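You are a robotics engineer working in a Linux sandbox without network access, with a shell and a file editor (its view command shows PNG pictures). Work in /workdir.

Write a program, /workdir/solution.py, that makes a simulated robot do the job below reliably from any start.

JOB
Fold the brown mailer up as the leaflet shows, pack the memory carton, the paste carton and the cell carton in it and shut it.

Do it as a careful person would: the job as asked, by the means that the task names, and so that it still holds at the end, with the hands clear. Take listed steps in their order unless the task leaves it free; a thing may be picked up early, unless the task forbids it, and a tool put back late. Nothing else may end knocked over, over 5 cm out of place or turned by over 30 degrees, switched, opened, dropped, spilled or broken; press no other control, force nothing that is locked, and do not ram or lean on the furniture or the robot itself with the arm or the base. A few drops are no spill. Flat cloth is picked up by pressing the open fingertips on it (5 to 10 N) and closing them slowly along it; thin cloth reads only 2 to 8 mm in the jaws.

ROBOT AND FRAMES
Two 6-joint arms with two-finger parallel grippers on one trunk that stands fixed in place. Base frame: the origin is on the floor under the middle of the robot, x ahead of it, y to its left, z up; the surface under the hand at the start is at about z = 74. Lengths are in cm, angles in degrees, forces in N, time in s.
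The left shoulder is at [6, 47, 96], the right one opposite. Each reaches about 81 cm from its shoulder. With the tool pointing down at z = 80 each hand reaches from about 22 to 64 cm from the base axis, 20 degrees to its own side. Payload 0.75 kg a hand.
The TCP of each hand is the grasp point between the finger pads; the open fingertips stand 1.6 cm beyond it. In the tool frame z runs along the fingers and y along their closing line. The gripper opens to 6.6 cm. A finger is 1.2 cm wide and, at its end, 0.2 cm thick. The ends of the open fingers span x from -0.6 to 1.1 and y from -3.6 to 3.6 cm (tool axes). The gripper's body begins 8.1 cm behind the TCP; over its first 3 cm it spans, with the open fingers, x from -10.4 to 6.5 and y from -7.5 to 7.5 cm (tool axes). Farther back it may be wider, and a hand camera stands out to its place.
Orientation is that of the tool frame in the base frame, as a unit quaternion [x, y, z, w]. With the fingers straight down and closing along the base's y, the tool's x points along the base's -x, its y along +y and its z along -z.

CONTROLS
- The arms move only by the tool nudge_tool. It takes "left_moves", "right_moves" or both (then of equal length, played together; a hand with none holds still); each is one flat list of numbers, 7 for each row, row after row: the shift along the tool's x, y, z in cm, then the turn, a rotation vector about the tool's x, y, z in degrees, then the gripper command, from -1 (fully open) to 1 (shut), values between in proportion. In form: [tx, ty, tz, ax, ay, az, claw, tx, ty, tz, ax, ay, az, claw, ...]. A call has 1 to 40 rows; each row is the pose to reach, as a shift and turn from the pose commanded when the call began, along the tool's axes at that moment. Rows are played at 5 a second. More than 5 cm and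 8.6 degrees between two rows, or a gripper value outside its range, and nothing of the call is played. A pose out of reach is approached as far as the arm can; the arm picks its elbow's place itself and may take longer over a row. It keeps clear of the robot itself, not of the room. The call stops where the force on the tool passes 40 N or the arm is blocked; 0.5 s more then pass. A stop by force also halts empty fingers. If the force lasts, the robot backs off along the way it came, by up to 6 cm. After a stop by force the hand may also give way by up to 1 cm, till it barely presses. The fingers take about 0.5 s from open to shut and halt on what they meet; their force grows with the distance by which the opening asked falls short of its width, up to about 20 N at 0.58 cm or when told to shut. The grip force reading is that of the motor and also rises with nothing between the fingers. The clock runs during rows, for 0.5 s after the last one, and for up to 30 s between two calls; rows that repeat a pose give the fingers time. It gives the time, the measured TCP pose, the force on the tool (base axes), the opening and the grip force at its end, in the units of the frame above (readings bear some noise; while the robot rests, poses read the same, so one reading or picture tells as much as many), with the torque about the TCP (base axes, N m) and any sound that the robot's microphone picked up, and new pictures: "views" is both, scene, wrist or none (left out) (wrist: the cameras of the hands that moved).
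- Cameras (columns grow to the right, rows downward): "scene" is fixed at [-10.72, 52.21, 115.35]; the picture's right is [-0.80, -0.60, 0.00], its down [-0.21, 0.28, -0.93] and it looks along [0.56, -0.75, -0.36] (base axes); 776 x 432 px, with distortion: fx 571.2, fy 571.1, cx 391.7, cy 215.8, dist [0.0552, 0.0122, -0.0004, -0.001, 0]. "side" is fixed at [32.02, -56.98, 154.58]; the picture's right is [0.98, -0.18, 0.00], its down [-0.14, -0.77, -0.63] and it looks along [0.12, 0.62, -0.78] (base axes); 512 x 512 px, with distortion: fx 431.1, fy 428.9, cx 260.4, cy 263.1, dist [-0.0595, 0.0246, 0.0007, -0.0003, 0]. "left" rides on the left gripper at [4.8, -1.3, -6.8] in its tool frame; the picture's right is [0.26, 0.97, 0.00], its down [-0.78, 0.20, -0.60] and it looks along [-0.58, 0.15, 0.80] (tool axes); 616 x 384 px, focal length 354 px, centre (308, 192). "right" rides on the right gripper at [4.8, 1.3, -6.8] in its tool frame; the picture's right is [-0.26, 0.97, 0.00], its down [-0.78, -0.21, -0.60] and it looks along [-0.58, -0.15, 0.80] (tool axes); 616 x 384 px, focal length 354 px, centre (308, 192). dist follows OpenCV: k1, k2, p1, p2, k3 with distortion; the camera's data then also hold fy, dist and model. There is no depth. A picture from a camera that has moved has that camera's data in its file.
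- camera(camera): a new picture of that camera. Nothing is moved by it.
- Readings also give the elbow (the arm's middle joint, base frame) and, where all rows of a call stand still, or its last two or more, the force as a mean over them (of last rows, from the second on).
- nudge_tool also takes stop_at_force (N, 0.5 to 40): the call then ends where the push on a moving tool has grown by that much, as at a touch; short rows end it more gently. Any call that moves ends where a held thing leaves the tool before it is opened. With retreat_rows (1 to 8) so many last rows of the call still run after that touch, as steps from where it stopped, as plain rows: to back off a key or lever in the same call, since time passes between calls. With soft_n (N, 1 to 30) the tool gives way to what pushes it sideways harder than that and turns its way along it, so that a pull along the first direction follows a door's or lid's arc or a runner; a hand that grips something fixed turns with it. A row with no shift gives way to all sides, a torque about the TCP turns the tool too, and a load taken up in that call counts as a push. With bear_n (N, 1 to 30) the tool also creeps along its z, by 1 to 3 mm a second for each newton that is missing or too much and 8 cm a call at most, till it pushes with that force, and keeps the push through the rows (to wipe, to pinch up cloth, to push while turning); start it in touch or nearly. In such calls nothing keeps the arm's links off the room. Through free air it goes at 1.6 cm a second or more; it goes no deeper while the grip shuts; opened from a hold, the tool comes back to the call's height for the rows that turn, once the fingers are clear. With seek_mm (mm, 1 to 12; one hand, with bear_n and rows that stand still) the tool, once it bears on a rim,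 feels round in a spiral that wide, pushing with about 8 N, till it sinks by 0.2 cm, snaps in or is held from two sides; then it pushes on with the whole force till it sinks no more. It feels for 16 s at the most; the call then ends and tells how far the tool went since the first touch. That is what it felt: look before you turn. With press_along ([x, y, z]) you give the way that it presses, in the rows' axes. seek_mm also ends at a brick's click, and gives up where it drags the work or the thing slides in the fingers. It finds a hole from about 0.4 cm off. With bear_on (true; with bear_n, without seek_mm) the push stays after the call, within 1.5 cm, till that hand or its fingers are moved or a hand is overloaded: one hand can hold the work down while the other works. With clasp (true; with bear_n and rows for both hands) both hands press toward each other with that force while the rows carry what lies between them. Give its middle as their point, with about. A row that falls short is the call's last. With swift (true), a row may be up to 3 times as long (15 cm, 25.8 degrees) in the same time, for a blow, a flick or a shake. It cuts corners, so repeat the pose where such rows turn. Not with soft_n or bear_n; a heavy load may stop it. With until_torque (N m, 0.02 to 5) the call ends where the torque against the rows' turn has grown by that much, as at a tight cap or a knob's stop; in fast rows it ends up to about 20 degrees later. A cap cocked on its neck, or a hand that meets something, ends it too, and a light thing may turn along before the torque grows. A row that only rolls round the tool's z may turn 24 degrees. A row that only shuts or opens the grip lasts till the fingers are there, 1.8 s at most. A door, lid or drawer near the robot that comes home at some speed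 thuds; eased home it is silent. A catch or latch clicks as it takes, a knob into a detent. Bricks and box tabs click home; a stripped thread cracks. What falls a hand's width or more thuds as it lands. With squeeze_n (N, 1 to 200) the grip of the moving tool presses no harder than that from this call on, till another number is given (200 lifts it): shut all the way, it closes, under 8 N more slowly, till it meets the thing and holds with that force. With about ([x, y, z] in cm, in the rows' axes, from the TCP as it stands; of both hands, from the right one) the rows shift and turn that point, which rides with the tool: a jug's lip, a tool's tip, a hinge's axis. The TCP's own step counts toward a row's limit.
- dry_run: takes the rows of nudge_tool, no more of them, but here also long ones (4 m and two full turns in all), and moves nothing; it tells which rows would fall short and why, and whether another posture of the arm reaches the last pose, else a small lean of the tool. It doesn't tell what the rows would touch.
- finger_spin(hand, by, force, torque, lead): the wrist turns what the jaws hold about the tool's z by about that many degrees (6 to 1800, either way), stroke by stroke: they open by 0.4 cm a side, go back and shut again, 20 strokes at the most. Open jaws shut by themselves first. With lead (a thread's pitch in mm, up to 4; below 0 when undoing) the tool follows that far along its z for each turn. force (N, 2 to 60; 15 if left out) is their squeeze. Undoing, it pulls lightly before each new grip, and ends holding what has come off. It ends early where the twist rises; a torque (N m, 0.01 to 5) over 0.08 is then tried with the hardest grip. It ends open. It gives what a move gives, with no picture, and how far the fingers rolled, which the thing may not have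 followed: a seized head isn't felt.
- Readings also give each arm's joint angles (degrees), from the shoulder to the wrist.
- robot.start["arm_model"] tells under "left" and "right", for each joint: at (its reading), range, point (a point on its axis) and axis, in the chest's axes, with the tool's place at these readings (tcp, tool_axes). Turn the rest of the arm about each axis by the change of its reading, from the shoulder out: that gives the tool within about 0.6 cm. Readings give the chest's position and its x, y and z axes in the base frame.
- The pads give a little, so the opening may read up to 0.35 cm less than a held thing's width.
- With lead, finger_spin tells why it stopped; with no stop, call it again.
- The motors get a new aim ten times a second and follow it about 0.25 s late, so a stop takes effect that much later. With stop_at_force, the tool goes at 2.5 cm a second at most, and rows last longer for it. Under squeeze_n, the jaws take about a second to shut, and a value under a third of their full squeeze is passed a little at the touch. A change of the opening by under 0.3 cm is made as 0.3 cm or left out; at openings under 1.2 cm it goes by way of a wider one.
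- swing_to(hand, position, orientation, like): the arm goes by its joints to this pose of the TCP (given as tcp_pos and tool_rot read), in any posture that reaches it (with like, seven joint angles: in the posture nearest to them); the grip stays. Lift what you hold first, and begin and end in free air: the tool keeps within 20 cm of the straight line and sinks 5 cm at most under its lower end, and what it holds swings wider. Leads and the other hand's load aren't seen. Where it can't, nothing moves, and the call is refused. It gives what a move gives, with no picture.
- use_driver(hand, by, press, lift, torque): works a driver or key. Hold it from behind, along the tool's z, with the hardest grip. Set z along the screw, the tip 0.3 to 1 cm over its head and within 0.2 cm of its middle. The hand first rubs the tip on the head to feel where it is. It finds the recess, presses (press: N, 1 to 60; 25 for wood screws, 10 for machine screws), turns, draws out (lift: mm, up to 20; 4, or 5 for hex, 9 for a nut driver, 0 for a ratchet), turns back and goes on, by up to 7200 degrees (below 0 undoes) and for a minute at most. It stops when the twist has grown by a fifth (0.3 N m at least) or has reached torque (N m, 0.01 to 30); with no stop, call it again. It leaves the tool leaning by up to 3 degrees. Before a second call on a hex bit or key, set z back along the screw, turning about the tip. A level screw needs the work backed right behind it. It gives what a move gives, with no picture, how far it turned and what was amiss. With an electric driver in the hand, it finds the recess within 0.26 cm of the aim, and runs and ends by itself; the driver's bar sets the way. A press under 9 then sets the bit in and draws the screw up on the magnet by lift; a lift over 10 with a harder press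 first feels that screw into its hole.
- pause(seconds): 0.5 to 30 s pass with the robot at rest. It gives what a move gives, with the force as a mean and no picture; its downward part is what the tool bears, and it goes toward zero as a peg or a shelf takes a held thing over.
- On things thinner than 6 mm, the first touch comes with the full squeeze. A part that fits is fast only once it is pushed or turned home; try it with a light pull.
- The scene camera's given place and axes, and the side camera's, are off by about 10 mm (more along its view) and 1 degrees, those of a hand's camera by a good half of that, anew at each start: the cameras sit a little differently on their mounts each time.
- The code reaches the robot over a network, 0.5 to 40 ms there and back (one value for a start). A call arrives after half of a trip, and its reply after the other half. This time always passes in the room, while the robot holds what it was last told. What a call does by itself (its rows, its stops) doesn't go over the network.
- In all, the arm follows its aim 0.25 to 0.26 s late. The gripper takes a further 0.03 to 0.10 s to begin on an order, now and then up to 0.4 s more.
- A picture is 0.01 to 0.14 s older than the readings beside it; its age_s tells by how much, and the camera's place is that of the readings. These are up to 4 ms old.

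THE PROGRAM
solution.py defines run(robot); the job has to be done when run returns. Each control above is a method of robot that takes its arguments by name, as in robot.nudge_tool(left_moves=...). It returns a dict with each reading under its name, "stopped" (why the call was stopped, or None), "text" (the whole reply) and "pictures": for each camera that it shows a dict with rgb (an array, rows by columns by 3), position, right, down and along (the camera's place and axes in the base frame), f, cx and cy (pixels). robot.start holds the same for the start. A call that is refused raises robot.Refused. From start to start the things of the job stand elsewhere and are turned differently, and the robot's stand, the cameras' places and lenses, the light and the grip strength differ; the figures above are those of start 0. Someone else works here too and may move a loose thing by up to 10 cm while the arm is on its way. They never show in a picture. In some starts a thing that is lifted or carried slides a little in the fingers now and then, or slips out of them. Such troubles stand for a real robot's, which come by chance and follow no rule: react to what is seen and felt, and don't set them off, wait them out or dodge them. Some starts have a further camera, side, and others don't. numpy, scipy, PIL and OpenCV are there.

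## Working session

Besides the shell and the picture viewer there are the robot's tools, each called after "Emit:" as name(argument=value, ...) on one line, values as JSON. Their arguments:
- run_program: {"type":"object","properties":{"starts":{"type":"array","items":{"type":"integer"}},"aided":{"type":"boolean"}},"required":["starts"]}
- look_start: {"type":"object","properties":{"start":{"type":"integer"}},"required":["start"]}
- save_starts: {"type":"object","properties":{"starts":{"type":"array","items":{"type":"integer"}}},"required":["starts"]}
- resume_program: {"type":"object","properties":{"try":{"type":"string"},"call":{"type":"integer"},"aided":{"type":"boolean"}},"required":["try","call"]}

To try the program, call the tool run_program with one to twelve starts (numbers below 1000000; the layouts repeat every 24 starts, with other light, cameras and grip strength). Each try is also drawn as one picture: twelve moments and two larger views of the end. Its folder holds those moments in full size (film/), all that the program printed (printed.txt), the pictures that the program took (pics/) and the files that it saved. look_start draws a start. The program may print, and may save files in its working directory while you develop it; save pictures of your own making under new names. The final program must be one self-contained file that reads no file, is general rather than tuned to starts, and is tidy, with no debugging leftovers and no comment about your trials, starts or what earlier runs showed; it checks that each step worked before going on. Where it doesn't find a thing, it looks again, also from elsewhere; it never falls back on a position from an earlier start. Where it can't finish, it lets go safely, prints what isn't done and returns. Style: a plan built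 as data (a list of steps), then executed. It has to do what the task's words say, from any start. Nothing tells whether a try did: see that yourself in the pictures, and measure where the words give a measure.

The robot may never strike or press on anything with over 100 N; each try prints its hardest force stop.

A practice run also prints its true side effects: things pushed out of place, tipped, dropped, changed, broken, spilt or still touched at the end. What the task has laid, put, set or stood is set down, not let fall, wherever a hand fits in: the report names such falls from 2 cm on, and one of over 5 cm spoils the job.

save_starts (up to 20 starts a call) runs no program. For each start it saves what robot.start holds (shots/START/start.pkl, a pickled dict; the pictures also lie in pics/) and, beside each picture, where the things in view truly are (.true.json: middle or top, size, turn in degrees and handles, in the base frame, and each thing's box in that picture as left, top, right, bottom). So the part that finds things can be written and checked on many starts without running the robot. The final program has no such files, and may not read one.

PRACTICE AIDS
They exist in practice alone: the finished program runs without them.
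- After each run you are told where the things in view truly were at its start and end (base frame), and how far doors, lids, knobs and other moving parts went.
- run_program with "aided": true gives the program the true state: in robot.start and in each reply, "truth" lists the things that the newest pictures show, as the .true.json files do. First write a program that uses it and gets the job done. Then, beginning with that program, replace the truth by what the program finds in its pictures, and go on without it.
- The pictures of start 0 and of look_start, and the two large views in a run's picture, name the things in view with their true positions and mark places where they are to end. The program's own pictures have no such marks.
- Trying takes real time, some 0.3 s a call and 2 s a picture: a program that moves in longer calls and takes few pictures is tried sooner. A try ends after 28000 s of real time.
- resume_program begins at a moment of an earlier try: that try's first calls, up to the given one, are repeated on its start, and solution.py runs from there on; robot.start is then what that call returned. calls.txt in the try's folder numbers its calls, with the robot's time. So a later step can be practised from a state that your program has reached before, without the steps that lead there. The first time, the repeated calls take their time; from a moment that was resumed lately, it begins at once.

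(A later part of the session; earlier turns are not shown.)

```bash
cd /workdir && cat dev/ops.py
```

```text
def sub(F,p,ang=0,m=1):
    "local frame at p, turned by ang, x mirrored if m<0"
    G=Fr(F.o,0);G.o=F.o+F.M@vec(*p);G.M=F.M@rot_z(ang)@np.diag([m,1,1]);G.s=F.s*m;return G
def here(b,s=1): return Fr(*b.pose(),s)
def scoop(b,h,G,L,top=44,approach=True,m=.6):
    "G: origin at hinge, +Y outward"
    y=min(L+m-6.6,-.1)
    S=lambda a,w,z=0,F=0,shut=False:G((0,y,.3+z),aim(90,a,180),w,-1,(0,0,-F),shut)
    if approach: b.swing(**{h:S(-3,6.6,6)})
    b.move(**{h:S(-3,6.6,1.5)});b.move(step=.3,dwell=2,**{h:[S(-3,6.6,.6),S(-3,6.6,F=8)]})
    b.move(dwell=6,squeeze=5,**{h:S(-3,L-y,F=8,shut=True)});w0=b[h].width
    try: b.move(turn=7.5,**{h:S(top,L-y,F=8,shut=True)})
    except Stopped as e: print(e)
    b.say(f'scoop w0={w0}',h)
    g=b[h].goal.by_finger(-G.s);g=replace(g,width=6.6,shut=False)
    b.move(squeeze=200,**{h:[g.raised(1),g.raised(1),g.raised(4)]});b.say('rest')
def pinch(b,h,G,L,a0,t=20):
    E=lambda a:vec(0,L*cos(a),.15+L*sin(a));R=aim(-90,t,180);d=(E(a0)[2]-.25)/cos(t);d=min(d,2.)
    P=lambda a,w,shut=False,out=0,up=0:G(E(a)+R[:,2]*d+vec(0,out,up),R,w,1,shut=shut)
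    wa=lambda a:d*np.tan(np.radians(max(90-t-a,0)))+.3;w0=min(wa(a0)+2.6,6.6)
    b.move(dwell=1,**{h:P(a0,w0,out=2.2,up=3)});b.move(step=.7,**{h:[P(a0,w0,out=1.5,up=.6),P(a0,w0,out=1.3)]})
    b.move(dwell=4,squeeze=12,**{h:P(a0,wa(a0),True)});b.say('pinch',h)
    b.move(step=.8,**{h:[P(a,wa(a),True) for a in (20,25,30,35,40,50,60,70) if a>a0]})
    g=G((0,0,.15+L-d),aim(0,0,180),.3,shut=True);b.move(squeeze=200,dwell=1,**{h:g});b.say('up',h);return d
def hold(b,h,G,p,R,F=9):
    b.move(**{h:G((p[0],p[1],2.),R)});b.move(step=.4,dwell=1,**{h:[G((p[0],p[1],.8),R),G((p[0],p[1],.35),R,push=(0,0,-F))]})
def unhold(b,h,up=3): b.move(**{h:[b[h].goal.raised(.7),b[h].goal.raised(up)]})
def steer(b,target,F=9,span=11,centre=(1.5,0)):
    o,th=b.pose();o2,th2=vec(*target[:2],74),target[2];dth=wrap(th2-th);c=vec(*centre,0)
    pts={h:c+rot_z(-th-dth/2)@vec(0,SIDES[h]*span,0) for h in SIDES}
    def at(h,u): return o+(o2-o)*u+rot_z(th+dth*u)@pts[h]+vec(0,0,.35)
    R={h:aim(-SIDES[h]*70,25,180) for h in SIDES}
    H=lambda h,u,z=0,f=0,d=0:Hand(at(h,u)+vec(0,0,z),R[h],push=vec(0,0,-f)+d*unit(at(h,u+.01)-at(h,u)))
    b.swing(**{h:H(h,0,6) for h in SIDES});b.move(**{h:H(h,0,1.5) for h in SIDES})
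    b.move(step=.4,dwell=1,**{h:[H(h,0,.5),H(h,0,0,F)] for h in SIDES})
    b.move(step=1.,dwell=1,**{h:[H(h,u,0,F,F*.5) for u in np.linspace(0,1,6)] for h in SIDES})
    b.assume(*target);b.say('steer','left','right')
    b.move(**{h:[H(h,1,0,F),H(h,1,.7),H(h,1,6)] for h in SIDES});b.say('up')
def turned(g,p,v):
    R=rot(v);return replace(g,tip=p+R@(g.tip-p),axes=R@g.axes)
def take(b,h,G,L,a0,t=40,w=2.4):
    "pinch a flap standing at a0; ends with the flap at 90-t"
    E=lambda a:vec(0,L*cos(a),.15+L*sin(a));R=aim(-90,t,180);d=min((E(a0)[2]-.2)/cos(t),2.)
    P=lambda a,w,shut=False,out=0,up=0:G(E(a)+R[:,2]*d+vec(0,out,up),R,w,1,shut=shut)
    wa=lambda a:d*np.tan(np.radians(max(90-t-a,0)))+.3;w0=min(wa(a0)+w,6.6)
    b.move(dwell=1,**{h:P(a0,w0,out=2.2,up=3)});b.move(step=.7,**{h:[P(a0,w0,out=2.2,up=.3),P(a0,w0,out=1.5),P(a0,w0)]})
    b.move(step=.8,**{h:[P(a,w0) for a in (20,25,30,35,40,50,60,70) if a0<a<=90-t-15]});b.say('under',h)
    a=90-t;g=G((0,(L-d-.5)*cos(a),.15+(L-d-.5)*sin(a)),R,.3,shut=True)
    b.move(step=.8,**{h:replace(g,width=2,shut=False)});b.move(squeeze=200,dwell=3,**{h:g});b.say('pinch',h)
def ride(g,F,G):
    "pose g carried along from frame F to G"
    R=G.M@F.M.T;return replace(g,tip=G.o+R@(g.tip-F.o),axes=R@g.axes)
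def at(x,y,th,s=1): return Fr(vec(x,y,74),th,s)
def blend(a,c,u,s=1): return at(*(vec(*a)*(1-u)+vec(*c)*u),s)
def pose3(b): o,th=b.pose();return (o[0],o[1],th)
def forkpose(F,a,r,y,w,t=60,z=0,az=-90,cam=0): return F((5.15+r*cos(a),y,.15+r*sin(a)+z),aim(az,t,cam+az+90)@rot_z(a),w)
def look(b,label,*cams):
    for c in cams: b.cam(c)
    b.say(label,'left','right')
def facing(z,n):
    "tool axes with z along z and y as near to n as may be"
    y=unit(n-z*(n@z));return np.column_stack([np.cross(y,z),y,z])
def padpose(F,a,r,y,w,t=65,z=0,az=-90,lid=0,off=0,f=0):
    c=a+lid;n=vec(-sin(c),0,cos(c));return F(vec(5.15+6.3*cos(a)+(r-6.3)*cos(c),y,.15+6.3*sin(a)+(r-6.3)*sin(c)+z)-(.15+off)*n,facing(aim(az,t,0)[:,2],n),w,-1,n*f)
def backwall(b,p1,p2,r=18.,y=3.5):
    F=at(*p1);FR=at(*p1,-1);g=b['right'].goal;tip=lambda h:turned(h.raised(.5),F.o+F.M@vec(-11,0,0),F.M@vec(0,-10,0))
    b.swing(left=padpose(F,0,r,11.5,5,az=-75).raised(9));b.move(right=tip(g),left=tip(padpose(F,0,r,11.5,5,z=-2,az=-75)))
    b.move(step=2,left=[tip(padpose(F,0,r,y,5,z=-2,az=-75))]);b.say('fork','left')
    b.move(step=1,left=padpose(F,11,r,y,5,az=-75),right=g.raised(-.3));o=replace(g,width=2.5,shut=False)
    b.move(right=[o,o,o.backed(3),o.backed(3).raised(3)]);b.say('let go','left');FR=here(b,-1)
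    R=aim(-90,40,180);b.move(right=FR((0,14.2,6),R));hold(b,'right',FR,(0,14.2),R,16);look(b,'hold','right')
    F=here(b);FR=here(b,-1)
    P=lambda a,f=1.3:padpose(F,a,r+1.2*a/140,y,5,az=np.interp(a,[10,70],[-75,-90]),f=f)
    for A in(range(20,61,10),range(70,111,10)): b.move(left=[P(a) for a in A]);look(b,str(A[-1]),'right')
    b.move(left=[P(a,(a-60)/40) for a in (100,90,80,70,60)]);look(b,'back','right')
    drag(b,p2)
def drag(b,p2):
    p1=pose3(b);F=at(*p1);U=np.linspace(0,1,6);d=unit(vec(*p2)-vec(*p1))*vec(7,7,0);g=b['right'].goal;l=b['left'].goal
    b.move(step=1.2,left=[ride(l,F,blend(p1,p2,u)) for u in U]+[ride(l,F,at(*p2))],right=[replace(ride(g,F,blend(p1,p2,u)),push=g.push+d) for u in U]+[replace(ride(g,F,at(*p2)),push=g.push)]);b.assume(*p2);look(b,'dragged','right')
def backwall2(b,r=18.,y=3.5):
    F=here(b);P=lambda a,f=1.3:padpose(F,a,r+1.2*a/140,y,5,65,az=np.interp(a,[70,110,150],[-70,-90,-110]),f=f)
    for A in(range(70,131,10),(140,149)): b.move(left=[P(a) for a in A]);look(b,str(A[-1]),'left','right')
    b.move(left=[P(a,(a-85)/60) for a in range(140,79,-10)]+[P(75,0)]);look(b,'75','right','scene')
def frontwall(b,y=6.5):
    F=here(b);g=b['right'].goal;b.move(right=[g.raised(.7),g.raised(1).backed(4),g.raised(9).backed(4)])
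    l=b['left'].goal;l=replace(l,width=.3).by_finger(0);b.move(dwell=2,squeeze=10,left=replace(l,shut=True));l=b['left'].goal
    R=aim(5,42,-85);S=lambda a,r=4.7,f=0,x=0,z=0:F((-5.15-r*cos(a)-x,y,.25+r*sin(a)+z),R,3.5,1,f*vec(sin(a),0,cos(a)))
    b.swing(right=S(0,x=3,z=7));b.move(left=turned(l,F.o+F.M@vec(5.15,0,0),F.M@vec(0,20,0)),right=S(0,x=3,z=.7));look(b,'tipped','right','scene')
    b.move(step=1,right=S(0,4.2));b.move(left=turned(l,F.o+F.M@vec(5.15,0,0),F.M@vec(0,6,0)));o=replace(b['left'].goal,shut=False,width=4)
    b.move(squeeze=200,left=[o,o,o.backed(9)]);look(b,'left off','right');F=here(b)
    RL=aim(-90,40,180);b.swing(left=F((-1,14.2,6),RL));hold(b,'left',F,(-1,14.2),RL,16);look(b,'hold','left');F=here(b)
    for A in((20,35,50,65),(80,95,110,125),(135,145),(155,)): b.move(right=[S(a,f=5) for a in A]);look(b,str(A[-1]),'left')
    b.move(right=[S(a,f=(a-75)/15) for a in (140,125,110,95,80)]+[S(70,x=1)]);look(b,'rest','left','scene')
    b.move(right=[S(a,f=(a-70)/15) for a in (80,95,110,125,140,155)]+[S(165,f=12),S(175,f=14)],dwell=2);look(b,'hard','left');b.wait(15);look(b,'hard2','left')
    b.move(right=[S(a,f=(a-75)/15) for a in (165,155,140,125,110,95,80)]+[S(70,x=1)]);look(b,'rest2','left','scene');b.wait(20);look(b,'rest3','left','right')
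def scoop2(b,h,name,x,L,lean=0,top=44,y=-.4):
    G=crease(mailer(b),name,x)
    S=lambda a,w,z=0,F=0,shut=False:G((0,y,.3+z),aim(90,a,180) if not lean else rot_x(a)@rot_y(-lean)@aim(90,0,180),w,-1,(0,0,-F),shut)
    b.swing(**{h:S(-3,6.6,6)})
    b.move(**{h:S(-3,6.6,1.5)});b.move(step=.3,dwell=2,**{h:[S(-3,6.6,.6),S(-3,6.6,F=8)]})
    b.move(dwell=6,squeeze=5,**{h:S(-3,L-y,F=8,shut=True)});w0=b[h].width
    try: b.move(turn=7.5,**{h:S(top,L-y,F=8,shut=True)})
    except Stopped as e: print(e)
    b.say(f'scoop w0={w0}',h)
    g=b[h].goal.by_finger(-G.s);g=replace(g,width=6.6,shut=False)
    b.move(squeeze=200,**{h:[g.raised(1),g.raised(1),g.raised(6)]});b.cam(h);b.say('rest')
def earlift(b,h,ear,wall,x,pre,a0=16,t=40,L=4.55,top=65):
    m=mailer(b);G=crease(m,ear,x);e=90-t
    def R(u=1): return aim(-90,t,180)@rot_y(pre*u)
    E=lambda a:vec(0,L*cos(a),.15+L*sin(a));z=aim(-90,t,180)[:,2];d=(E(a0)[2]-.3)/cos(t)
    P=lambda a,w,out=0,up=0,d=d:G(E(a)+z*d+vec(0,out,up),R(),w,1)
    b.swing(**{h:P(a0,3.3,2.2,6)});b.move(**{h:P(a0,3.3,2.2,1.5)});b.move(step=.7,**{h:[P(a0,3.3,2.2,.3),P(a0,3.3,1.2),P(a0,3.3,-.3)]+[P(a,3.3) for a in(25,35)]});b.say('under',h)
    g=lambda a,w=.3,shut=True,f=0:(lambda k:replace(k,push=m.folded({wall:a}).frame(wall)[0][:,2]*f))(crease(m.folded({wall:a}),ear,x)((0,1.9*cos(e),.15+1.9*sin(e)),R(),w,shut=shut))
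    b.move(step=.8,**{h:g(0,2,False)});b.move(squeeze=200,dwell=3,**{h:g(0)});b.say('pinch',h)
    b.move(dwell=1,**{h:[g(a,f=4) for a in np.linspace(7,top,9)]});b.say('lifted',h)
    a=.57*(top-14);b.move(**{h:[g(u,f=4*(u-a)/(top-a)) for u in np.linspace(top,a,6)]});o=g(a,2.5,False)
    b.move(**{h:[o,o,o.backed(4),o.backed(4).raised(5)]});b.cam(h);b.say('rest')
def park(b,h):
    g=b[h].goal;b.swing(**{h:Hand(vec(37,SIDES[h]*27-7,90),aim(-SIDES[h]*90,15,180),g.width)})
def backsweep(b,r=18.,y=3.5,top=149):
    m=mailer(b);F=here(b,-1);a0=m.folds['back wall']
    P=lambda a,f=0,y=y,off=0:padpose(F,a,r+1.2*a/140,y,5,65,az=np.interp(a,[30,90,150],[-70,-85,-110]),f=f,off=off)
    b.swing(right=P(a0,0,12,2).raised(4));b.move(right=[P(a0,0,11,2),P(a0,0,y,2),P(a0+8)]);b.say('fork','right')
    b.move(right=[P(a,min(1.3,(a-a0)/30)) for a in np.linspace(a0+15,top,12)]);look(b,'over','right')
    b.move(right=[P(a,max(0,(a-85)/60)) for a in np.linspace(top-9,74,8)]+[P(74,off=2),P(74,0,12,2)]);look(b,'rest','right')
def frontpose(F,a,y=5,f=0,off=0,t=22,cam=180):
    p=vec(-5.15-6.22*cos(a)-.45,y,.15+6.22*sin(a)-1.3) if a<=90 else vec(-5.15-4.9*cos(a)-.45*sin(a),y,.15+4.9*sin(a)-.35*cos(a))
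    return F(p+vec(-off,0,0),aim(0,t,cam),push=f*vec(sin(a),0,cos(a)))
def frontsweep(b,top=143):
    m=mailer(b);F=here(b);a0=m.folds['front wall'];S=lambda *a,**k:frontpose(F,*a,**k)
    b.swing(right=S(a0,off=1).raised(7));b.move(right=S(a0,off=1))
    b.move(right=[S(a,f=min(4,(a-a0)/9)) for a in np.linspace(a0,top,12)],dwell=1);look(b,'over','left')
    b.move(right=[S(a,f=(a-75)/17) for a in (130,115,100,85)]+[S(72,off=1)]);look(b,'rest','left')
    b.move(right=[S(a,f=(a-75)/17) for a in (85,100,115,130,143)]+[S(155,f=9),S(168,f=14)],dwell=3);look(b,'hard','left')
    b.move(right=[S(155,f=5)]+[S(a,f=(a-75)/17) for a in (143,130,115,100,85)]+[S(72,off=1)]);look(b,'rest','left');b.wait(20);look(b,'later','left','scene')
def earpose(F,end,a,r=3.,z=2.8,t=48,f=0,cam=180,cx=5.8,off=.55):
    return F((end*(cx-r*sin(a)+off*cos(a)),8.5+r*cos(a)+.3*sin(a),z),aim(-90,t,cam),push=f*vec(-end*cos(a),-sin(a),0))
def earfold(b,h,end,top=145):
    F=here(b,SIDES[h]);S=lambda a,**k:earpose(F,end,a,**k)
    b.swing(**{h:S(0,r=8,off=3).raised(4)});b.move(**{h:[S(0,r=7,off=2.5),S(0,off=2.2)]})
    b.move(step=1.2,**{h:[S(a,f=1.5) for a in(0,20,40,60)]});look(b,'60',OTHER[h])
    b.move(step=1.2,dwell=2,**{h:[S(a,f=1.5) for a in np.linspace(75,top,6)]});look(b,'over',OTHER[h],h)
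    b.move(step=1.2,**{h:[S(a) for a in(125,105,85,65)]+[S(65).backed(4)]});look(b,'rest',h)
def chain(al,ph,s,out=0):
    "point s along the inner wall, out = off its outer face; (Y,z)"
    d=lambda a:vec(cos(a),sin(a));ps=al+ph
    return vec(8.82,.15)+6.31*d(al)+.69*d(al+ph/2)+s*d(ps)+(.15+out)*d(ps-90)
def rollpose(F,al,ph,x=-1.5,lean=18,f=2.5,w=None,t=None,shut=False,s=4.4):
    ps=al+ph;t=np.interp(ps,[20,110,200,250],[40,20,14,0]) if t is None else t
    R=rot_y(-lean*np.interp(ps,[20,90],[0,1]))@aim(-90,t,180)
    if ps<110-t: p=chain(al,ph,5.98)+vec(-1.5*sin(t),-1.5*cos(t))+vec(.8*cos(t),-.8*sin(t))
    else: p=chain(al,ph,s,.26*max(sin(ps),0))
    if w is None: w=np.interp(ps,[125,175,195,225,270],[0,6.6,6.6,4.8,1.3])
    return F((x,p[0],max(p[1],.3)),R,w,-1,f*vec(0,-sin(ps),cos(ps)),shut)
def roll(b,h,a0=18):
    F=here(b,SIDES[h]);S=lambda *a,**k:rollpose(F,*a,**k);o=OTHER[h]
    g=S(0,a0,f=0);out=F.M@vec(0,1,0);b.swing(**{h:g.moved(out*2).raised(5)});b.move(**{h:[g.moved(out*2),g]})
    b.move(step=1.5,**{h:[S(al,a0+al/9,f=1) for al in(10,25,40,55,70,82,92)]});look(b,'up',o,h)
    b.move(step=1.5,**{h:[S(92,ph) for ph in(45,60,75,90)]});look(b,'level',o,h)
    b.move(step=1,**{h:[S(91,ph) for ph in(105,120,135)]});look(b,'225',o)
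    b.move(step=1,**{h:[S(90,ph) for ph in(150,165,175)]});look(b,'265',o)
    b.move(dwell=4,**{h:S(90,180,f=0,w=1,shut=True)});look(b,'squeezed',o,'scene')
    g=replace(b[h].goal.by_finger(0),shut=False,width=3);b.move(**{h:[g,g,g.backed(7)]});look(b,'rest',o,h)
def upright(b,h,end,y=5,top=95):
    F=here(b,SIDES[h])
    if end<0: S=lambda a,**k:frontpose(here(b),a,y=SIDES[h]*y,**k);b.swing(**{h:S(65,off=1).raised(5)});b.move(**{h:[S(65,off=1),S(70),S(80,f=1),S(top,f=2)]},dwell=5);b.move(**{h:[S(80),S(65,off=1),S(65,off=1).raised(5)]})
def edgelift(b,h,x=-2.5,t=20,top=55,N=4,down=2):
    G=crease(mailer(b),h+' inner wall',x);L=5.98;R=aim(-90,t,180)
    S=lambda y,z,F=(0,0,0):G((0,y,z),R,3,1,F)
    b.swing(**{h:S(L+1.2,6)});b.move(**{h:S(L+1.2,1.5)});b.move(step=.4,dwell=1,**{h:[S(L+1.2,.6),S(L+1.1,.1,(0,0,-down))]})
    b.move(step=.3,dwell=1,**{h:[S(L+1,.1,(0,-1.5,-down)),S(L,.1,(0,-1.5,-down)),S(L,.1,(0,-N,-down))]});b.say('touch',h)
    arc=lambda a,n:S(L*cos(a),.1+L*sin(a),(0,-n*cos(a),-n*sin(a)*.5))
    b.move(dwell=5,**{h:[arc(a,N) for a in (2,7,13,19,*np.arange(25,top+1,7.5))]});b.say('top',h)
    b.move(**{h:[S(L*cos(top)+1,L*sin(top)),S(L+2.5,L*sin(top)-.5)]});b.say('rest')
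def backpose(F,a,f=0,y=None,off=0,w=4.):
    r=np.interp(a,[30,100,125],[18,18.6,12.5]) if f>=0 else 12.5;y=np.interp(a,[60,100],[4,5.7]) if y is None else y
    return padpose(F,a,r,y,w,65,az=np.interp(a,[30,90,150],[-70,-90,-100]),f=abs(f),off=off)
def backsweep(b,top=147):
    m=mailer(b);F=here(b,-1);a0=m.folds['back wall'];P=lambda *a,**k:backpose(F,*a,**k)
    b.swing(right=P(a0,0,12,2).raised(4));b.move(right=[P(a0,0,11,2),P(a0,0,4,2),P(a0+8)])
    b.move(step=2,right=[P(a,min(1.3+max(a-100,0)/30,(a-a0)/30)) for a in np.linspace(a0+15,top,14)]);b.wait(10);look(b,'over','left','right')
    b.move(right=[P(a,-max(.01,(a-85)/30),5.7) for a in np.linspace(top-9,84,8)]+[P(84,-.01,5.7,2),P(84,-.01,16,2)]);look(b,'rest','right')
def frontsweep(b,top=143,y=0):
    m=mailer(b);F=here(b);a0=m.folds['front wall'];S=lambda *a,**k:frontpose(F,*a,y=y,**k)
    b.swing(right=S(a0,off=1).raised(7));b.move(right=S(a0,off=1))
    b.move(right=[S(a,f=min(4,(a-a0)/9)) for a in np.linspace(a0,top,12)]);b.wait(10);look(b,'over','left')
    b.move(right=[S(a,f=(a-85)/17) for a in (130,115,100,85)]+[S(78,off=1),S(78,off=1).raised(5)]);look(b,'rest','right')
def floorhold(b,h,x=-.7,y=4,t=38,f=14):
    F=here(b,SIDES[h]);R=aim(-90,t,0);b.swing(**{h:F((x,y,.3),R).backed(12).raised(4)});b.move(**{h:F((x,y,2),R).backed(4)});hold(b,h,F,(x,y),R,f)
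< truncated 20 characters >0,y=4.5,t=36,f=14):
    F=here(b,SIDES[h]);R=aim(-78,t,12);b.swing(**{h:F((x,y,14),R)});b.move(**{h:F((x,y,2),R)});hold(b,h,F,(x,y),R,f)
def wallpose(F,y=3,z=4.2,t=40,w=.3,shut=True,f=0,x=0): return F((-5.15+x,y,z),aim(-90,t,90),w,push=(0,0,-f),shut=shut)
def wallpinch(b,h,f=8):
    m=mailer(b);F=here(b,SIDES[h]);x=-5*cos(m.folds['front wall']);g=wallpose(F,w=4,shut=False,x=x)
    b.swing(**{h:g.raised(9)});b.move(**{h:[g.raised(3),g]});b.move(**{h:[wallpose(F,w=2.5,shut=False,x=x/2),wallpose(F,w=1.5,shut=False)]});b.move(dwell=3,**{h:wallpose(F)});b.move(dwell=1,**{h:wallpose(F,f=f)});b.say('wallpinch',h)
def unpinch(b,h):
    g=replace(b[h].goal,push=np.zeros(3));o=replace(g,shut=False,width=3.5);b.move(**{h:[g,o,o,o.backed(3).raised(2),o.backed(5).raised(7)]})
def earpose(F,end,a,r=3.,t=50,f=0,cam=180,cx=5.5,off=.55):
    az=-90+(np.interp(a,[40,120],[0,18]) if end>0 else 0);z=np.interp(a,[60,120],[2.6,1.9])
    return F((end*(cx-r*sin(a)+off*cos(a)),8.5+r*cos(a)+.3*sin(a),z),aim(az,t,az+270),push=f*vec(-end*cos(a),-sin(a),0))
def earfold(b,h,end,top=135):
    F=here(b,SIDES[h]);S=lambda a,**k:earpose(F,end,a,**k)
    b.swing(**{h:S(0,r=8,off=2.5).raised(4)});b.move(**{h:[S(0,r=7,off=2.2),S(0,off=1.8)]})
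    b.move(step=1.2,dwell=20,**{h:[S(a,f=1.5) for a in (0,20,40,60,*np.linspace(75,top,5))]});look(b,'over',h)
    b.move(step=1.2,**{h:[S(a) for a in(120,105,85,65)]+[S(65).backed(6)]});b.cam(h);b.say('rest')
def upright(b,h,top=92):
    m=mailer(b);F=here(b,SIDES[h]);a0=m.folds['back wall']+m.folds['lid']/2;P=lambda a,y,f=0,off=0:padpose(F,a,12.5,y,5.5,65,az=-85,f=f,off=off)
    b.swing(**{h:P(a0,17,0,2.5).raised(2)});b.move(**{h:[P(a0,15,0,2.5),P(a0,6,0,2.5)]});b.move(step=1.5,dwell=10,**{h:[P(a0,6),P(top+m.folds['lid']/2,6,1)]});look(b,'pushed',h)
    b.move(**{h:[P(80,6),P(80,6,0,2),P(80,16,0,2)]});b.cam('scene');b.say('upright')
def earpose(F,end,a,t=58,f=0,cam=180,cx=5.5,off=.55,r=None):
    az=-90+(np.interp(a,[30,110],[0,18]) if end>0 else 0);r=np.interp(a,[30,100],[3.6,3]) if r is None else r
    return F((end*(cx-r*sin(a)+off*cos(a)),8.5+r*cos(a)+.3*sin(a),3.2),aim(az,t,az+270),push=f*vec(-end*cos(a),-sin(a),0))
def earfold(b,h,end,top=135,a0=0):
    m=mailer(b);F=here(b,SIDES[h]);cx=5.3+3.2*cos(m.folds['back wall' if end>0 else 'front wall']);S=lambda a,**k:earpose(F,end,a,cx=cx,**k)
    b.swing(**{h:S(0,r=8,off=2.).raised(4)});b.move(**{h:[S(0,r=7,off=1.8),S(0,off=1.5)]})
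    b.move(step=1.2,dwell=20,**{h:[S(a,f=1.5) for a in (0,20,40,60,*np.linspace(75,top,5))]});look(b,'over',h)
    b.move(step=1.2,**{h:[S(a) for a in(120,105,85,65)]+[S(65).backed(6)]});b.cam(h);b.say('rest')
def backpose(F,a,f=0,y=6.3,off=0,w=None):
    r=np.interp(a,[35,85],[12.3,8.6]);be=np.interp(a,[35,90,140],[20,32,45]);w=np.interp(a,[40,90,130],[6.6,4.5,3]) if w is None else w
    e=vec(cos(a),0,sin(a));n=vec(-sin(a),0,cos(a));u=unit(vec(0,cos(be),0)+sin(be)*e-.07*n)
    return F(vec(5.15,y,.15)+r*e-(.15+off)*n,facing(-u,n),w,-1,n*f)
def backsweep(b,top=143,dwell=15,f=4,rest=84):
    m=mailer(b);F=here(b,-1);a0=m.folds['back wall']+m.folds['lid']/3;P=lambda *a,**k:backpose(F,*a,**k)
    b.swing(right=P(a0,0,16,2.).raised(4));b.move(right=[P(a0,0,15,2.),P(a0,0,6.3,2.),P(a0)]);b.say('fork','right')
    b.move(step=2,right=[P(a,np.interp(a,[a0,a0+25,110,140],[0,2,2.8,f])) for a in np.linspace(a0+8,top,2+int((top-a0)/9))]);b.wait(dwell);look(b,'over','left','right')
    b.move(right=[P(a,max(0,(a-rest)/25)) for a in np.linspace(top-5,rest,2+int((top-rest)/9))]+[P(rest,0,6.3,2),P(rest,0,16,2)]);look(b,'rest','right','scene')
def backpose(F,a,f=0,y=None,off=0,w=4.,low=False):
    r=8.6 if low else np.interp(a,[30,88,114],[18,18.6,8.6]);y=np.interp(a,[60,90],[4,6.2]) if y is None else y
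    return padpose(F,a,r,y,w,np.interp(a,[88,114,143],[65,58,56]),az=np.interp(a,[30,88,114,143],[-70,-92,-82,-80]),f=f,off=off)
def backsweep(b,top=143,dwell=15,f=4,rest=84):
    m=mailer(b);F=here(b,-1);a0=m.folds['back wall'];P=lambda *a,**k:backpose(F,*a,**k)
    b.swing(right=P(a0,0,12,2).raised(4));b.move(right=[P(a0,0,11,2),P(a0,0,4,2),P(a0+8)])
    b.move(step=2,right=[P(a,np.interp(a,[a0,a0+35,90,114,140],[0,1.3,1.3,2.8,f])) for a in np.linspace(a0+15,top,16)]);b.wait(dwell);look(b,'over','left','right')
    Q=lambda *a,**k:P(*a,low=True,**k)
    b.move(right=[Q(a,max(0,(a-rest)/25)) for a in np.linspace(top-5,rest,7)]+[Q(rest,0,6.2,2),Q(rest,0,16,2)]);look(b,'rest','right','scene')
def edgelift(b,h,x=-2.5,t=20,top=85,N=4,down=2):
    F=here(b,SIDES[h]);L=21.8;R=aim(-90,t,180)
    S=lambda y,z,f=(0,0,0):F((x,y,z),R,3,1,f)
    b.swing(**{h:S(L+1.2,6)});b.move(**{h:S(L+1.2,1.5)});b.move(step=.4,dwell=1,**{h:[S(L+1.2,.6),S(L+1.1,.1,(0,0,-down))]})
    b.move(step=.3,dwell=1,**{h:[S(L+1,.1,(0,-1.5,-down)),S(L,.1,(0,-1.5,-down)),S(L,.1,(0,-N,-down))]})
    def arc(a,n):
        r=np.interp(a,[0,3,6,10,15,22,30,60],[12.98,12.96,12.9,12.75,12.5,12.2,12,11.8]);return S(8.82+r*cos(a),.1+r*sin(a),(0,-n*cos(a),-n*sin(a)*.5))
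    b.move(dwell=5,**{h:[arc(a,N) for a in (1,3,6,10,15,22,*np.arange(30,top+1,11))]});look(b,'top',h)
    b.move(**{h:[arc(a,0).moved(F.M@vec(0,(top-a)/12,0)) for a in(top-15,top-30,top-45)]});g=b[h].goal;b.move(**{h:g.raised(4)});look(b,'rest',h)
def chain(A,B,C,s,out=0):
    d=lambda a:vec(cos(a),sin(a));ps=A+B+C
    return vec(8.82,.15)+6.31*d(A)+.69*d(A+B)+s*d(ps)+(.15+out)*d(ps-90)
def rollpose(F,A,B,C,x=-.7,lean=21,f=2.5,w=None,shut=False,out=0):
    ps=A+B+C;t=np.interp(ps,[55,120,200,250],[45,32,14,0]);s=np.interp(ps,[55,140,200,270],[3.2,3.2,4,5.3])
    R=rot_y(-lean*np.interp(ps,[55,150],[0,1]))@aim(-90,t,180)
    p=chain(A,B,C,s,.26*max(sin(ps),0)+out)
    if w is None: w=np.interp(ps,[125,170,195,225,270],[0,6,6,4.8,1.2])
    return F((x,p[0],max(p[1],.3)),R,w,-1,f*vec(0,-sin(ps),cos(ps)),shut)
def roll(b,h):
    m=mailer(b);F=here(b,SIDES[h]);S=lambda *a,**k:rollpose(F,*a,**k);o=OTHER[h];A,B,C=[m.folds[f'{h} {n}'] for n in('outer wall','wall top','inner wall')]
    g=S(A,B,C,f=0,out=1.5);out=F.M@vec(0,1,0);b.swing(**{h:g.moved(out*4).raised(6)});b.move(**{h:[g.moved(out*2).raised(1),g]})
    b.move(step=1.5,**{h:[S(A+(91-A)*u,B+8*u,C+8*u,f=1.5*u) for u in(0,.25,.5,.75,1)]});look(b,'up',h)
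    b.move(step=1.5,**{h:[S(91,k,12) for k in(45,60,75,85)]});look(b,'level',o,h)
    b.move(step=1,**{h:[S(91,90,k) for k in(20,32,45)]});look(b,'225',o)
    b.move(step=1,**{h:[S(90,90,k) for k in(60,75,85)]});look(b,'265',o)
    b.move(dwell=4,**{h:S(90,90,90,f=0,w=1,shut=True)});look(b,'squeezed',o,'scene')
    g=replace(b[h].goal.by_finger(0),shut=False,width=3);b.move(**{h:[g,g,g.backed(7)]});look(b,'rest',o,h)
def lowfork(F,a,f=0,y=6.2,off=0,w=5,r=8.6,be=27):
    e=vec(cos(a),0,sin(a));n=vec(-sin(a),0,cos(a));u=unit(vec(0,cos(be),0)+sin(be)*e-.08*n)
    return F(vec(5.15,y,.15)+r*e-(.15+off)*n,facing(-u,n),w,-1,n*f)
def upright(b,h,top=93):
    m=mailer(b);F=here(b,SIDES[h]);a0=m.folds['back wall']+m.folds['lid']/3;P=lambda *a,**k:lowfork(F,*a,**k)
    b.swing(**{h:P(a0,0,17,2).raised(3)});b.move(**{h:[P(a0,0,15,2),P(a0,0,6.2,2)]});b.move(step=1.5,dwell=15,**{h:[P(a0),P((a0+top)/2,1),P(top,2)]});look(b,'pushed',h)
    b.move(**{h:[P(82),P(82,0,6.2,1.8),P(82,0,16,1.8)]});b.cam('scene');b.say('upright')
def seat(b,h,f=12):
    g=b[h].goal;o=OTHER[h];b.move(dwell=3,squeeze=5,**{h:g});b.move(dwell=3,step=.3,**{h:replace(g,push=vec(0,0,-f))});look(b,'pressed',o);b.move(squeeze=200,dwell=2,**{h:g})
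def letgo(b,h):
    g=replace(b[h].goal.by_finger(0),shut=False,width=3);b.move(**{h:[g,g,g.backed(7),g.backed(7).raised(6)]});look(b,'rest',h)
def reroll(b,h):
    F=here(b,SIDES[h]);S=lambda *a,**k:rollpose(F,*a,**k);o=OTHER[h]
    g=S(91,85,12,f=0,w=6.6).moved(F.M@vec(0,1.6,0));b.swing(**{h:g.raised(7)});b.move(step=1.5,**{h:[g.raised(3),g.moved(vec(0,0,-.3)),S(91,85,12)]});look(b,'level',o,h)
    b.move(step=1,**{h:[S(91,90,k) for k in(20,32,45)]});look(b,'225',o)
    b.move(step=1,**{h:[S(90,90,k) for k in(60,75,85)]});look(b,'265',o)
    b.move(dwell=4,**{h:S(90,90,90,f=0,w=1,shut=True)});look(b,'squeezed',o)
def earfold(b,h,end,top=None):
    top=top or (162 if end>0 else 138)
    m=mailer(b);F=here(b,SIDES[h]);cx=5.3+3.2*cos(m.folds['back wall' if end>0 else 'front wall']);S=lambda a,**k:earpose(F,end,a,cx=cx if end<0 else np.interp(a,[60,130],[cx,6.4]),**k)
    b.swing(**{h:S(0,r=8,off=2.).raised(4)});b.move(**{h:[S(0,r=7,off=1.8),S(0,off=1.5)]})
    b.move(step=1.2,**{h:[S(a,f=2) for a in (0,20,40,60,*np.linspace(75,top,6))]});b.wait(8);look(b,'over',h)
    b.move(step=1.2,**{h:[S(a) for a in(135,120,105,85,65)]+[S(65).backed(6)]});b.cam(h);b.say('rest')
def roll(b,h):
    m=mailer(b);F=here(b,SIDES[h]);S=lambda *a,**k:rollpose(F,*a,**k);o=OTHER[h];A,B,C=[m.folds[f'{h} {n}'] for n in('outer wall','wall top','inner wall')]
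    g=S(A,B,C,f=0,out=1.5);out=F.M@vec(0,1,0);b.swing(**{h:g.moved(out*4).raised(6)});b.move(**{h:[g.moved(out*2).raised(1),g]})
    b.move(step=1.5,**{h:[S(A+(91-A)*u,B+8*u,C+8*u,f=1.5*u) for u in(0,.25,.5,.75,1)]});look(b,'up',h)
    b.move(step=1.5,**{h:[S(91,k,12) for k in(45,60,75,85)]});look(b,'level',h)
    b.move(step=1,**{h:[S(91,90,k) for k in(20,32,45)]});look(b,'225',h)
    b.move(step=1,**{h:[S(90,90,k) for k in(60,75,85)]});look(b,'265',h)
    b.move(dwell=4,**{h:S(90,90,90,f=0,w=1,shut=True)});look(b,'squeezed',h)
def toppress(b,h,f=(8,16,24),x=0):
    F=here(b,SIDES[h]);R=rot_y(-21)@aim(-90,0,180);S=lambda z,f=0:F((x,8.5,z),R,push=(0,0,-f))
    b.move(**{h:[S(12),S(8)]})
    for k in f: b.move(step=.4,dwell=3,**{h:[S(6.7,k)]});look(b,f'top {k}',h)
    b.move(**{h:[S(7.5),S(12)]});look(b,'off',h)
def rollpose(F,A,B,C,x=-.7,lean=21,f=2.5,w=None,shut=False,out=0):
    ps=A+B+C;t=np.interp(ps,[55,120,200,250],[45,32,14,0]);s=np.interp(ps,[55,140,200,235,270],[3.2,3.2,4,4.2,3.8])
    R=rot_y(-lean*np.interp(ps,[55,150],[0,1]))@aim(-90,t,180)
    p=chain(A,B,C,s,.26*max(sin(ps),0)+out)
    if w is None: w=np.interp(ps,[125,170,195,225,270],[0,6,6,4.4,1.2])
    return F((x,p[0],max(p[1],.3)),R,w,-1,f*vec(0,-sin(ps),cos(ps)),shut)
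def seat(b,h,f=16):
    g=b[h].goal;b.move(dwell=3,squeeze=7,**{h:g});b.move(dwell=3,step=.3,**{h:g.moved(vec(0,0,-1.2),push=vec(0,0,-f))});b.say('slid',h);b.cam(h);b.say('')
    o=replace(b[h].goal.by_finger(0),shut=False,width=3,push=np.zeros(3));b.move(squeeze=200,**{h:[o,o,o.backed(7),o.backed(7).raised(4)]});b.cam(h);b.say('let go')
def finish(b,h):
    F=here(b,SIDES[h]);lean=rot_y(-21);S=lambda y,z,t,w,f=0,shut=False:F((-.7,y,z),lean@aim(-90,t,180),w,-1,(0,f,0),shut)
    b.move(step=1,**{h:[S(5.4,2.7,0,4,2),S(6.3,2.1,-6,2.9,3)]});b.move(dwell=3,**{h:S(6.6,2.1,-6,2.4,3,True)});look(b,'jam',h)
    b.move(turn=3,dwell=3,**{h:[S(7.6,2.6,0,1.4,5,True),S(8,3,5,1,5,True)]});look(b,'lifted',h)
    b.move(dwell=1,**{h:S(8,2.6,0,1,0,True)});look(b,'level',h)
def lidpt(L,T,s,off=0):
    e=lambda a:vec(-sin(a),0,cos(a));n=lambda a:vec(cos(a),0,sin(a))
    return vec(5.15,0,6.45)+9.94*e(L)+s*e(L+T)+off*n(L+T)
def tuckpose(F,L,T,cam,s=2,w=.3,shut=True,f=0,slack=0,y=0): return F(lidpt(L,T,s)+vec(0,y,0),aim(0,L+T+slack,cam),w,push=(0,0,-f),shut=shut)
def tuckfold(b,h,top=104,back=-10):
    F=here(b,SIDES[h]);path=lambda cam:[tuckpose(F,back*T/top,T,cam,f=6,slack=min(T,6)) for T in np.linspace(0,top,14)]
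    cam,=b.choose(h,path,(90,-90));S=lambda L,T,**k:tuckpose(F,L,T,cam,**k)
    b.swing(**{h:S(0,0,s=8,w=4,shut=False)});b.move(**{h:S(0,0,w=4,shut=False)});b.move(dwell=3,**{h:S(0,0)});b.move(**{h:path(cam)});b.wait(10);look(b,'tuck','scene',h)
    b.move(**{h:[S(back*(T-60)/44,T,f=6*(T-60)/44,slack=(T-60)/8) for T in(90,75,60)]});o=S(0,60,w=4,shut=False);b.move(**{h:[o,o,o.backed(7)]});look(b,'rest',h)
def toppose(F,z=0,f=0,t=50,x=-1): return F((x,8.25,6.95+z),aim(-90,t,90),6.6,push=(0,0,-f))
def tophold(b,h,f=16):
    F=here(b,SIDES[h]);b.swing(**{h:toppose(F,4).backed(3)});b.move(**{h:toppose(F,1.5)});b.move(step=.4,dwell=1,**{h:[toppose(F,.4),toppose(F,0,f)]});b.say('tophold',h)
def wingpose(F,a,r=4.3,off=.55,f=0,t=75):
    az=-90+np.interp(a,[20,110],[0,20])
    return F((5.15-r*sin(a)+off*cos(a),7.71+r*cos(a)+.4*sin(a),11.6),aim(az,t,az+270),push=f*vec(-cos(a),-sin(a),0))
def wingfold(b,h,top=168):
    F=here(b,SIDES[h]);S=lambda a,**k:wingpose(F,a,**k)
    b.swing(**{h:S(0,r=9,off=2)});b.move(**{h:S(0,off=2)});b.move(step=1.3,**{h:[S(a,f=2.7) for a in np.linspace(0,top,13)]});b.wait(8);look(b,'wing','scene',h)
    b.move(step=1.5,**{h:[S(a) for a in(150,130,110,90,75)]+[S(75).backed(5)]});look(b,'rest',h)
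def cornerpose(F,L,T,cam,s=3.8,lam=None,gap=0,f=0,y=0):
    lam=min(L,35) if lam is None else lam;B=lidpt(L,T,s,.15);n=vec(cos(L),0,sin(L));w=(.15-(B-lidpt(L,T,0))@n)/cos(L-lam)+gap
    R=aim(0,lam,cam);return F(B+vec(0,y,0),R,w,-int(np.sign(R[0,1])),f*-n)
def lidpose(F,L,cam,lam,w=6,u=8,f=0,z=0,y=0):
    R=aim(0,lam,cam);n=vec(cos(L),0,sin(L));return F(lidpt(L,0,u-9.94,.15)+vec(0,y,z),R,w,int(np.sign(R[0,1])),f*-n)
def shut(b,h,T0=60):
    F=here(b,SIDES[h]);o=OTHER[h]
    path=lambda cam:[cornerpose(F,0,T,cam,gap=.5) for T in np.linspace(T0,118,5)]+[cornerpose(F,L,118,cam,f=1.5) for L in(10,20,30,40,48,55)]+[cornerpose(F,65,113,cam,s=3,f=1.5)]
    cam,=b.choose(h,path,(90,-90));P=path(cam)
    b.swing(**{h:P[0].raised(6)});b.move(step=1.2,**{h:[P[0].raised(1)]+P[:5]});look(b,'corner','scene',h)
    b.move(step=1.5,**{h:P[5:7]});look(b,'20','scene');b.move(step=1.5,**{h:P[7:9]});look(b,'40','scene');b.move(step=1.5,**{h:P[9:]});look(b,'65','scene',h)
    b.move(step=1.2,**{h:[lidpose(F,66,cam,35,u=7.7,f=2),lidpose(F,78,cam,25,f=3),lidpose(F,90,cam,15,f=4),lidpose(F,91,cam,15,f=9)]},dwell=5);b.say('pressed',h);look(b,'shut','scene');b.wait(10)
    b.move(**{h:[lidpose(F,90,cam,15,z=z) for z in(0,1,6)]});look(b,'off','scene',h)
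def shut(b,h,T0=60,T=122,L0=25):
    F=here(b,SIDES[h]);C=lambda L,T,cam,**k:cornerpose(F,L,T,cam,lam=max(0,L-L0),**k)
    dn=lambda g,f:replace(g,push=vec(0,0,-f))
    path=lambda cam:[dn(C(0,t,cam,gap=.6),f) for t,f in zip(np.linspace(T0,T-4,5),(0,3,4,5,6))]+[dn(C(L,T-2,cam,gap=.4),6) for L in(8,16,L0)]+[dn(C(L,T,cam,gap=-.2),4) for L in(L0,35,45,52,59,66)]
    cam,=b.choose(h,path,(90,-90));P=path(cam)
    b.swing(**{h:P[0].raised(6)});b.move(step=1.2,**{h:[P[0].raised(1)]+P[:8]});look(b,'corner','scene',h)
    b.move(squeeze=11,dwell=3,**{h:P[8]});look(b,'squeezed',h)
    b.move(step=1.5,**{h:P[9:11]});look(b,'45','scene',h);b.move(step=1.5,**{h:P[11:]});look(b,'66','scene',h)
    g=P[-1];u=9.94-(g.by_finger(-g.finger).tip-F.o-F.M@lidpt(66,0,0,.15)).__matmul__(F.M@vec(sin(66),0,-cos(66)));print('u',u)
    b.move(step=1.2,squeeze=200,**{h:[lidpose(F,68,cam,25,w=g.width+.8,u=u,f=4),lidpose(F,72,cam,8,w=6.6,u=u,f=5)]});look(b,'open','scene')
    b.move(step=1.2,**{h:[lidpose(F,80,cam,8,w=6.6,u=u,f=7),lidpose(F,90,cam,8,w=6.6,u=u,f=12)]},dwell=5);b.say('pressed',h);look(b,'shut','scene');b.wait(10)
    b.move(**{h:[lidpose(F,90,cam,8,w=6.6,u=u,z=z) for z in(0,1,6)]});look(b,'off','scene',h)
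```

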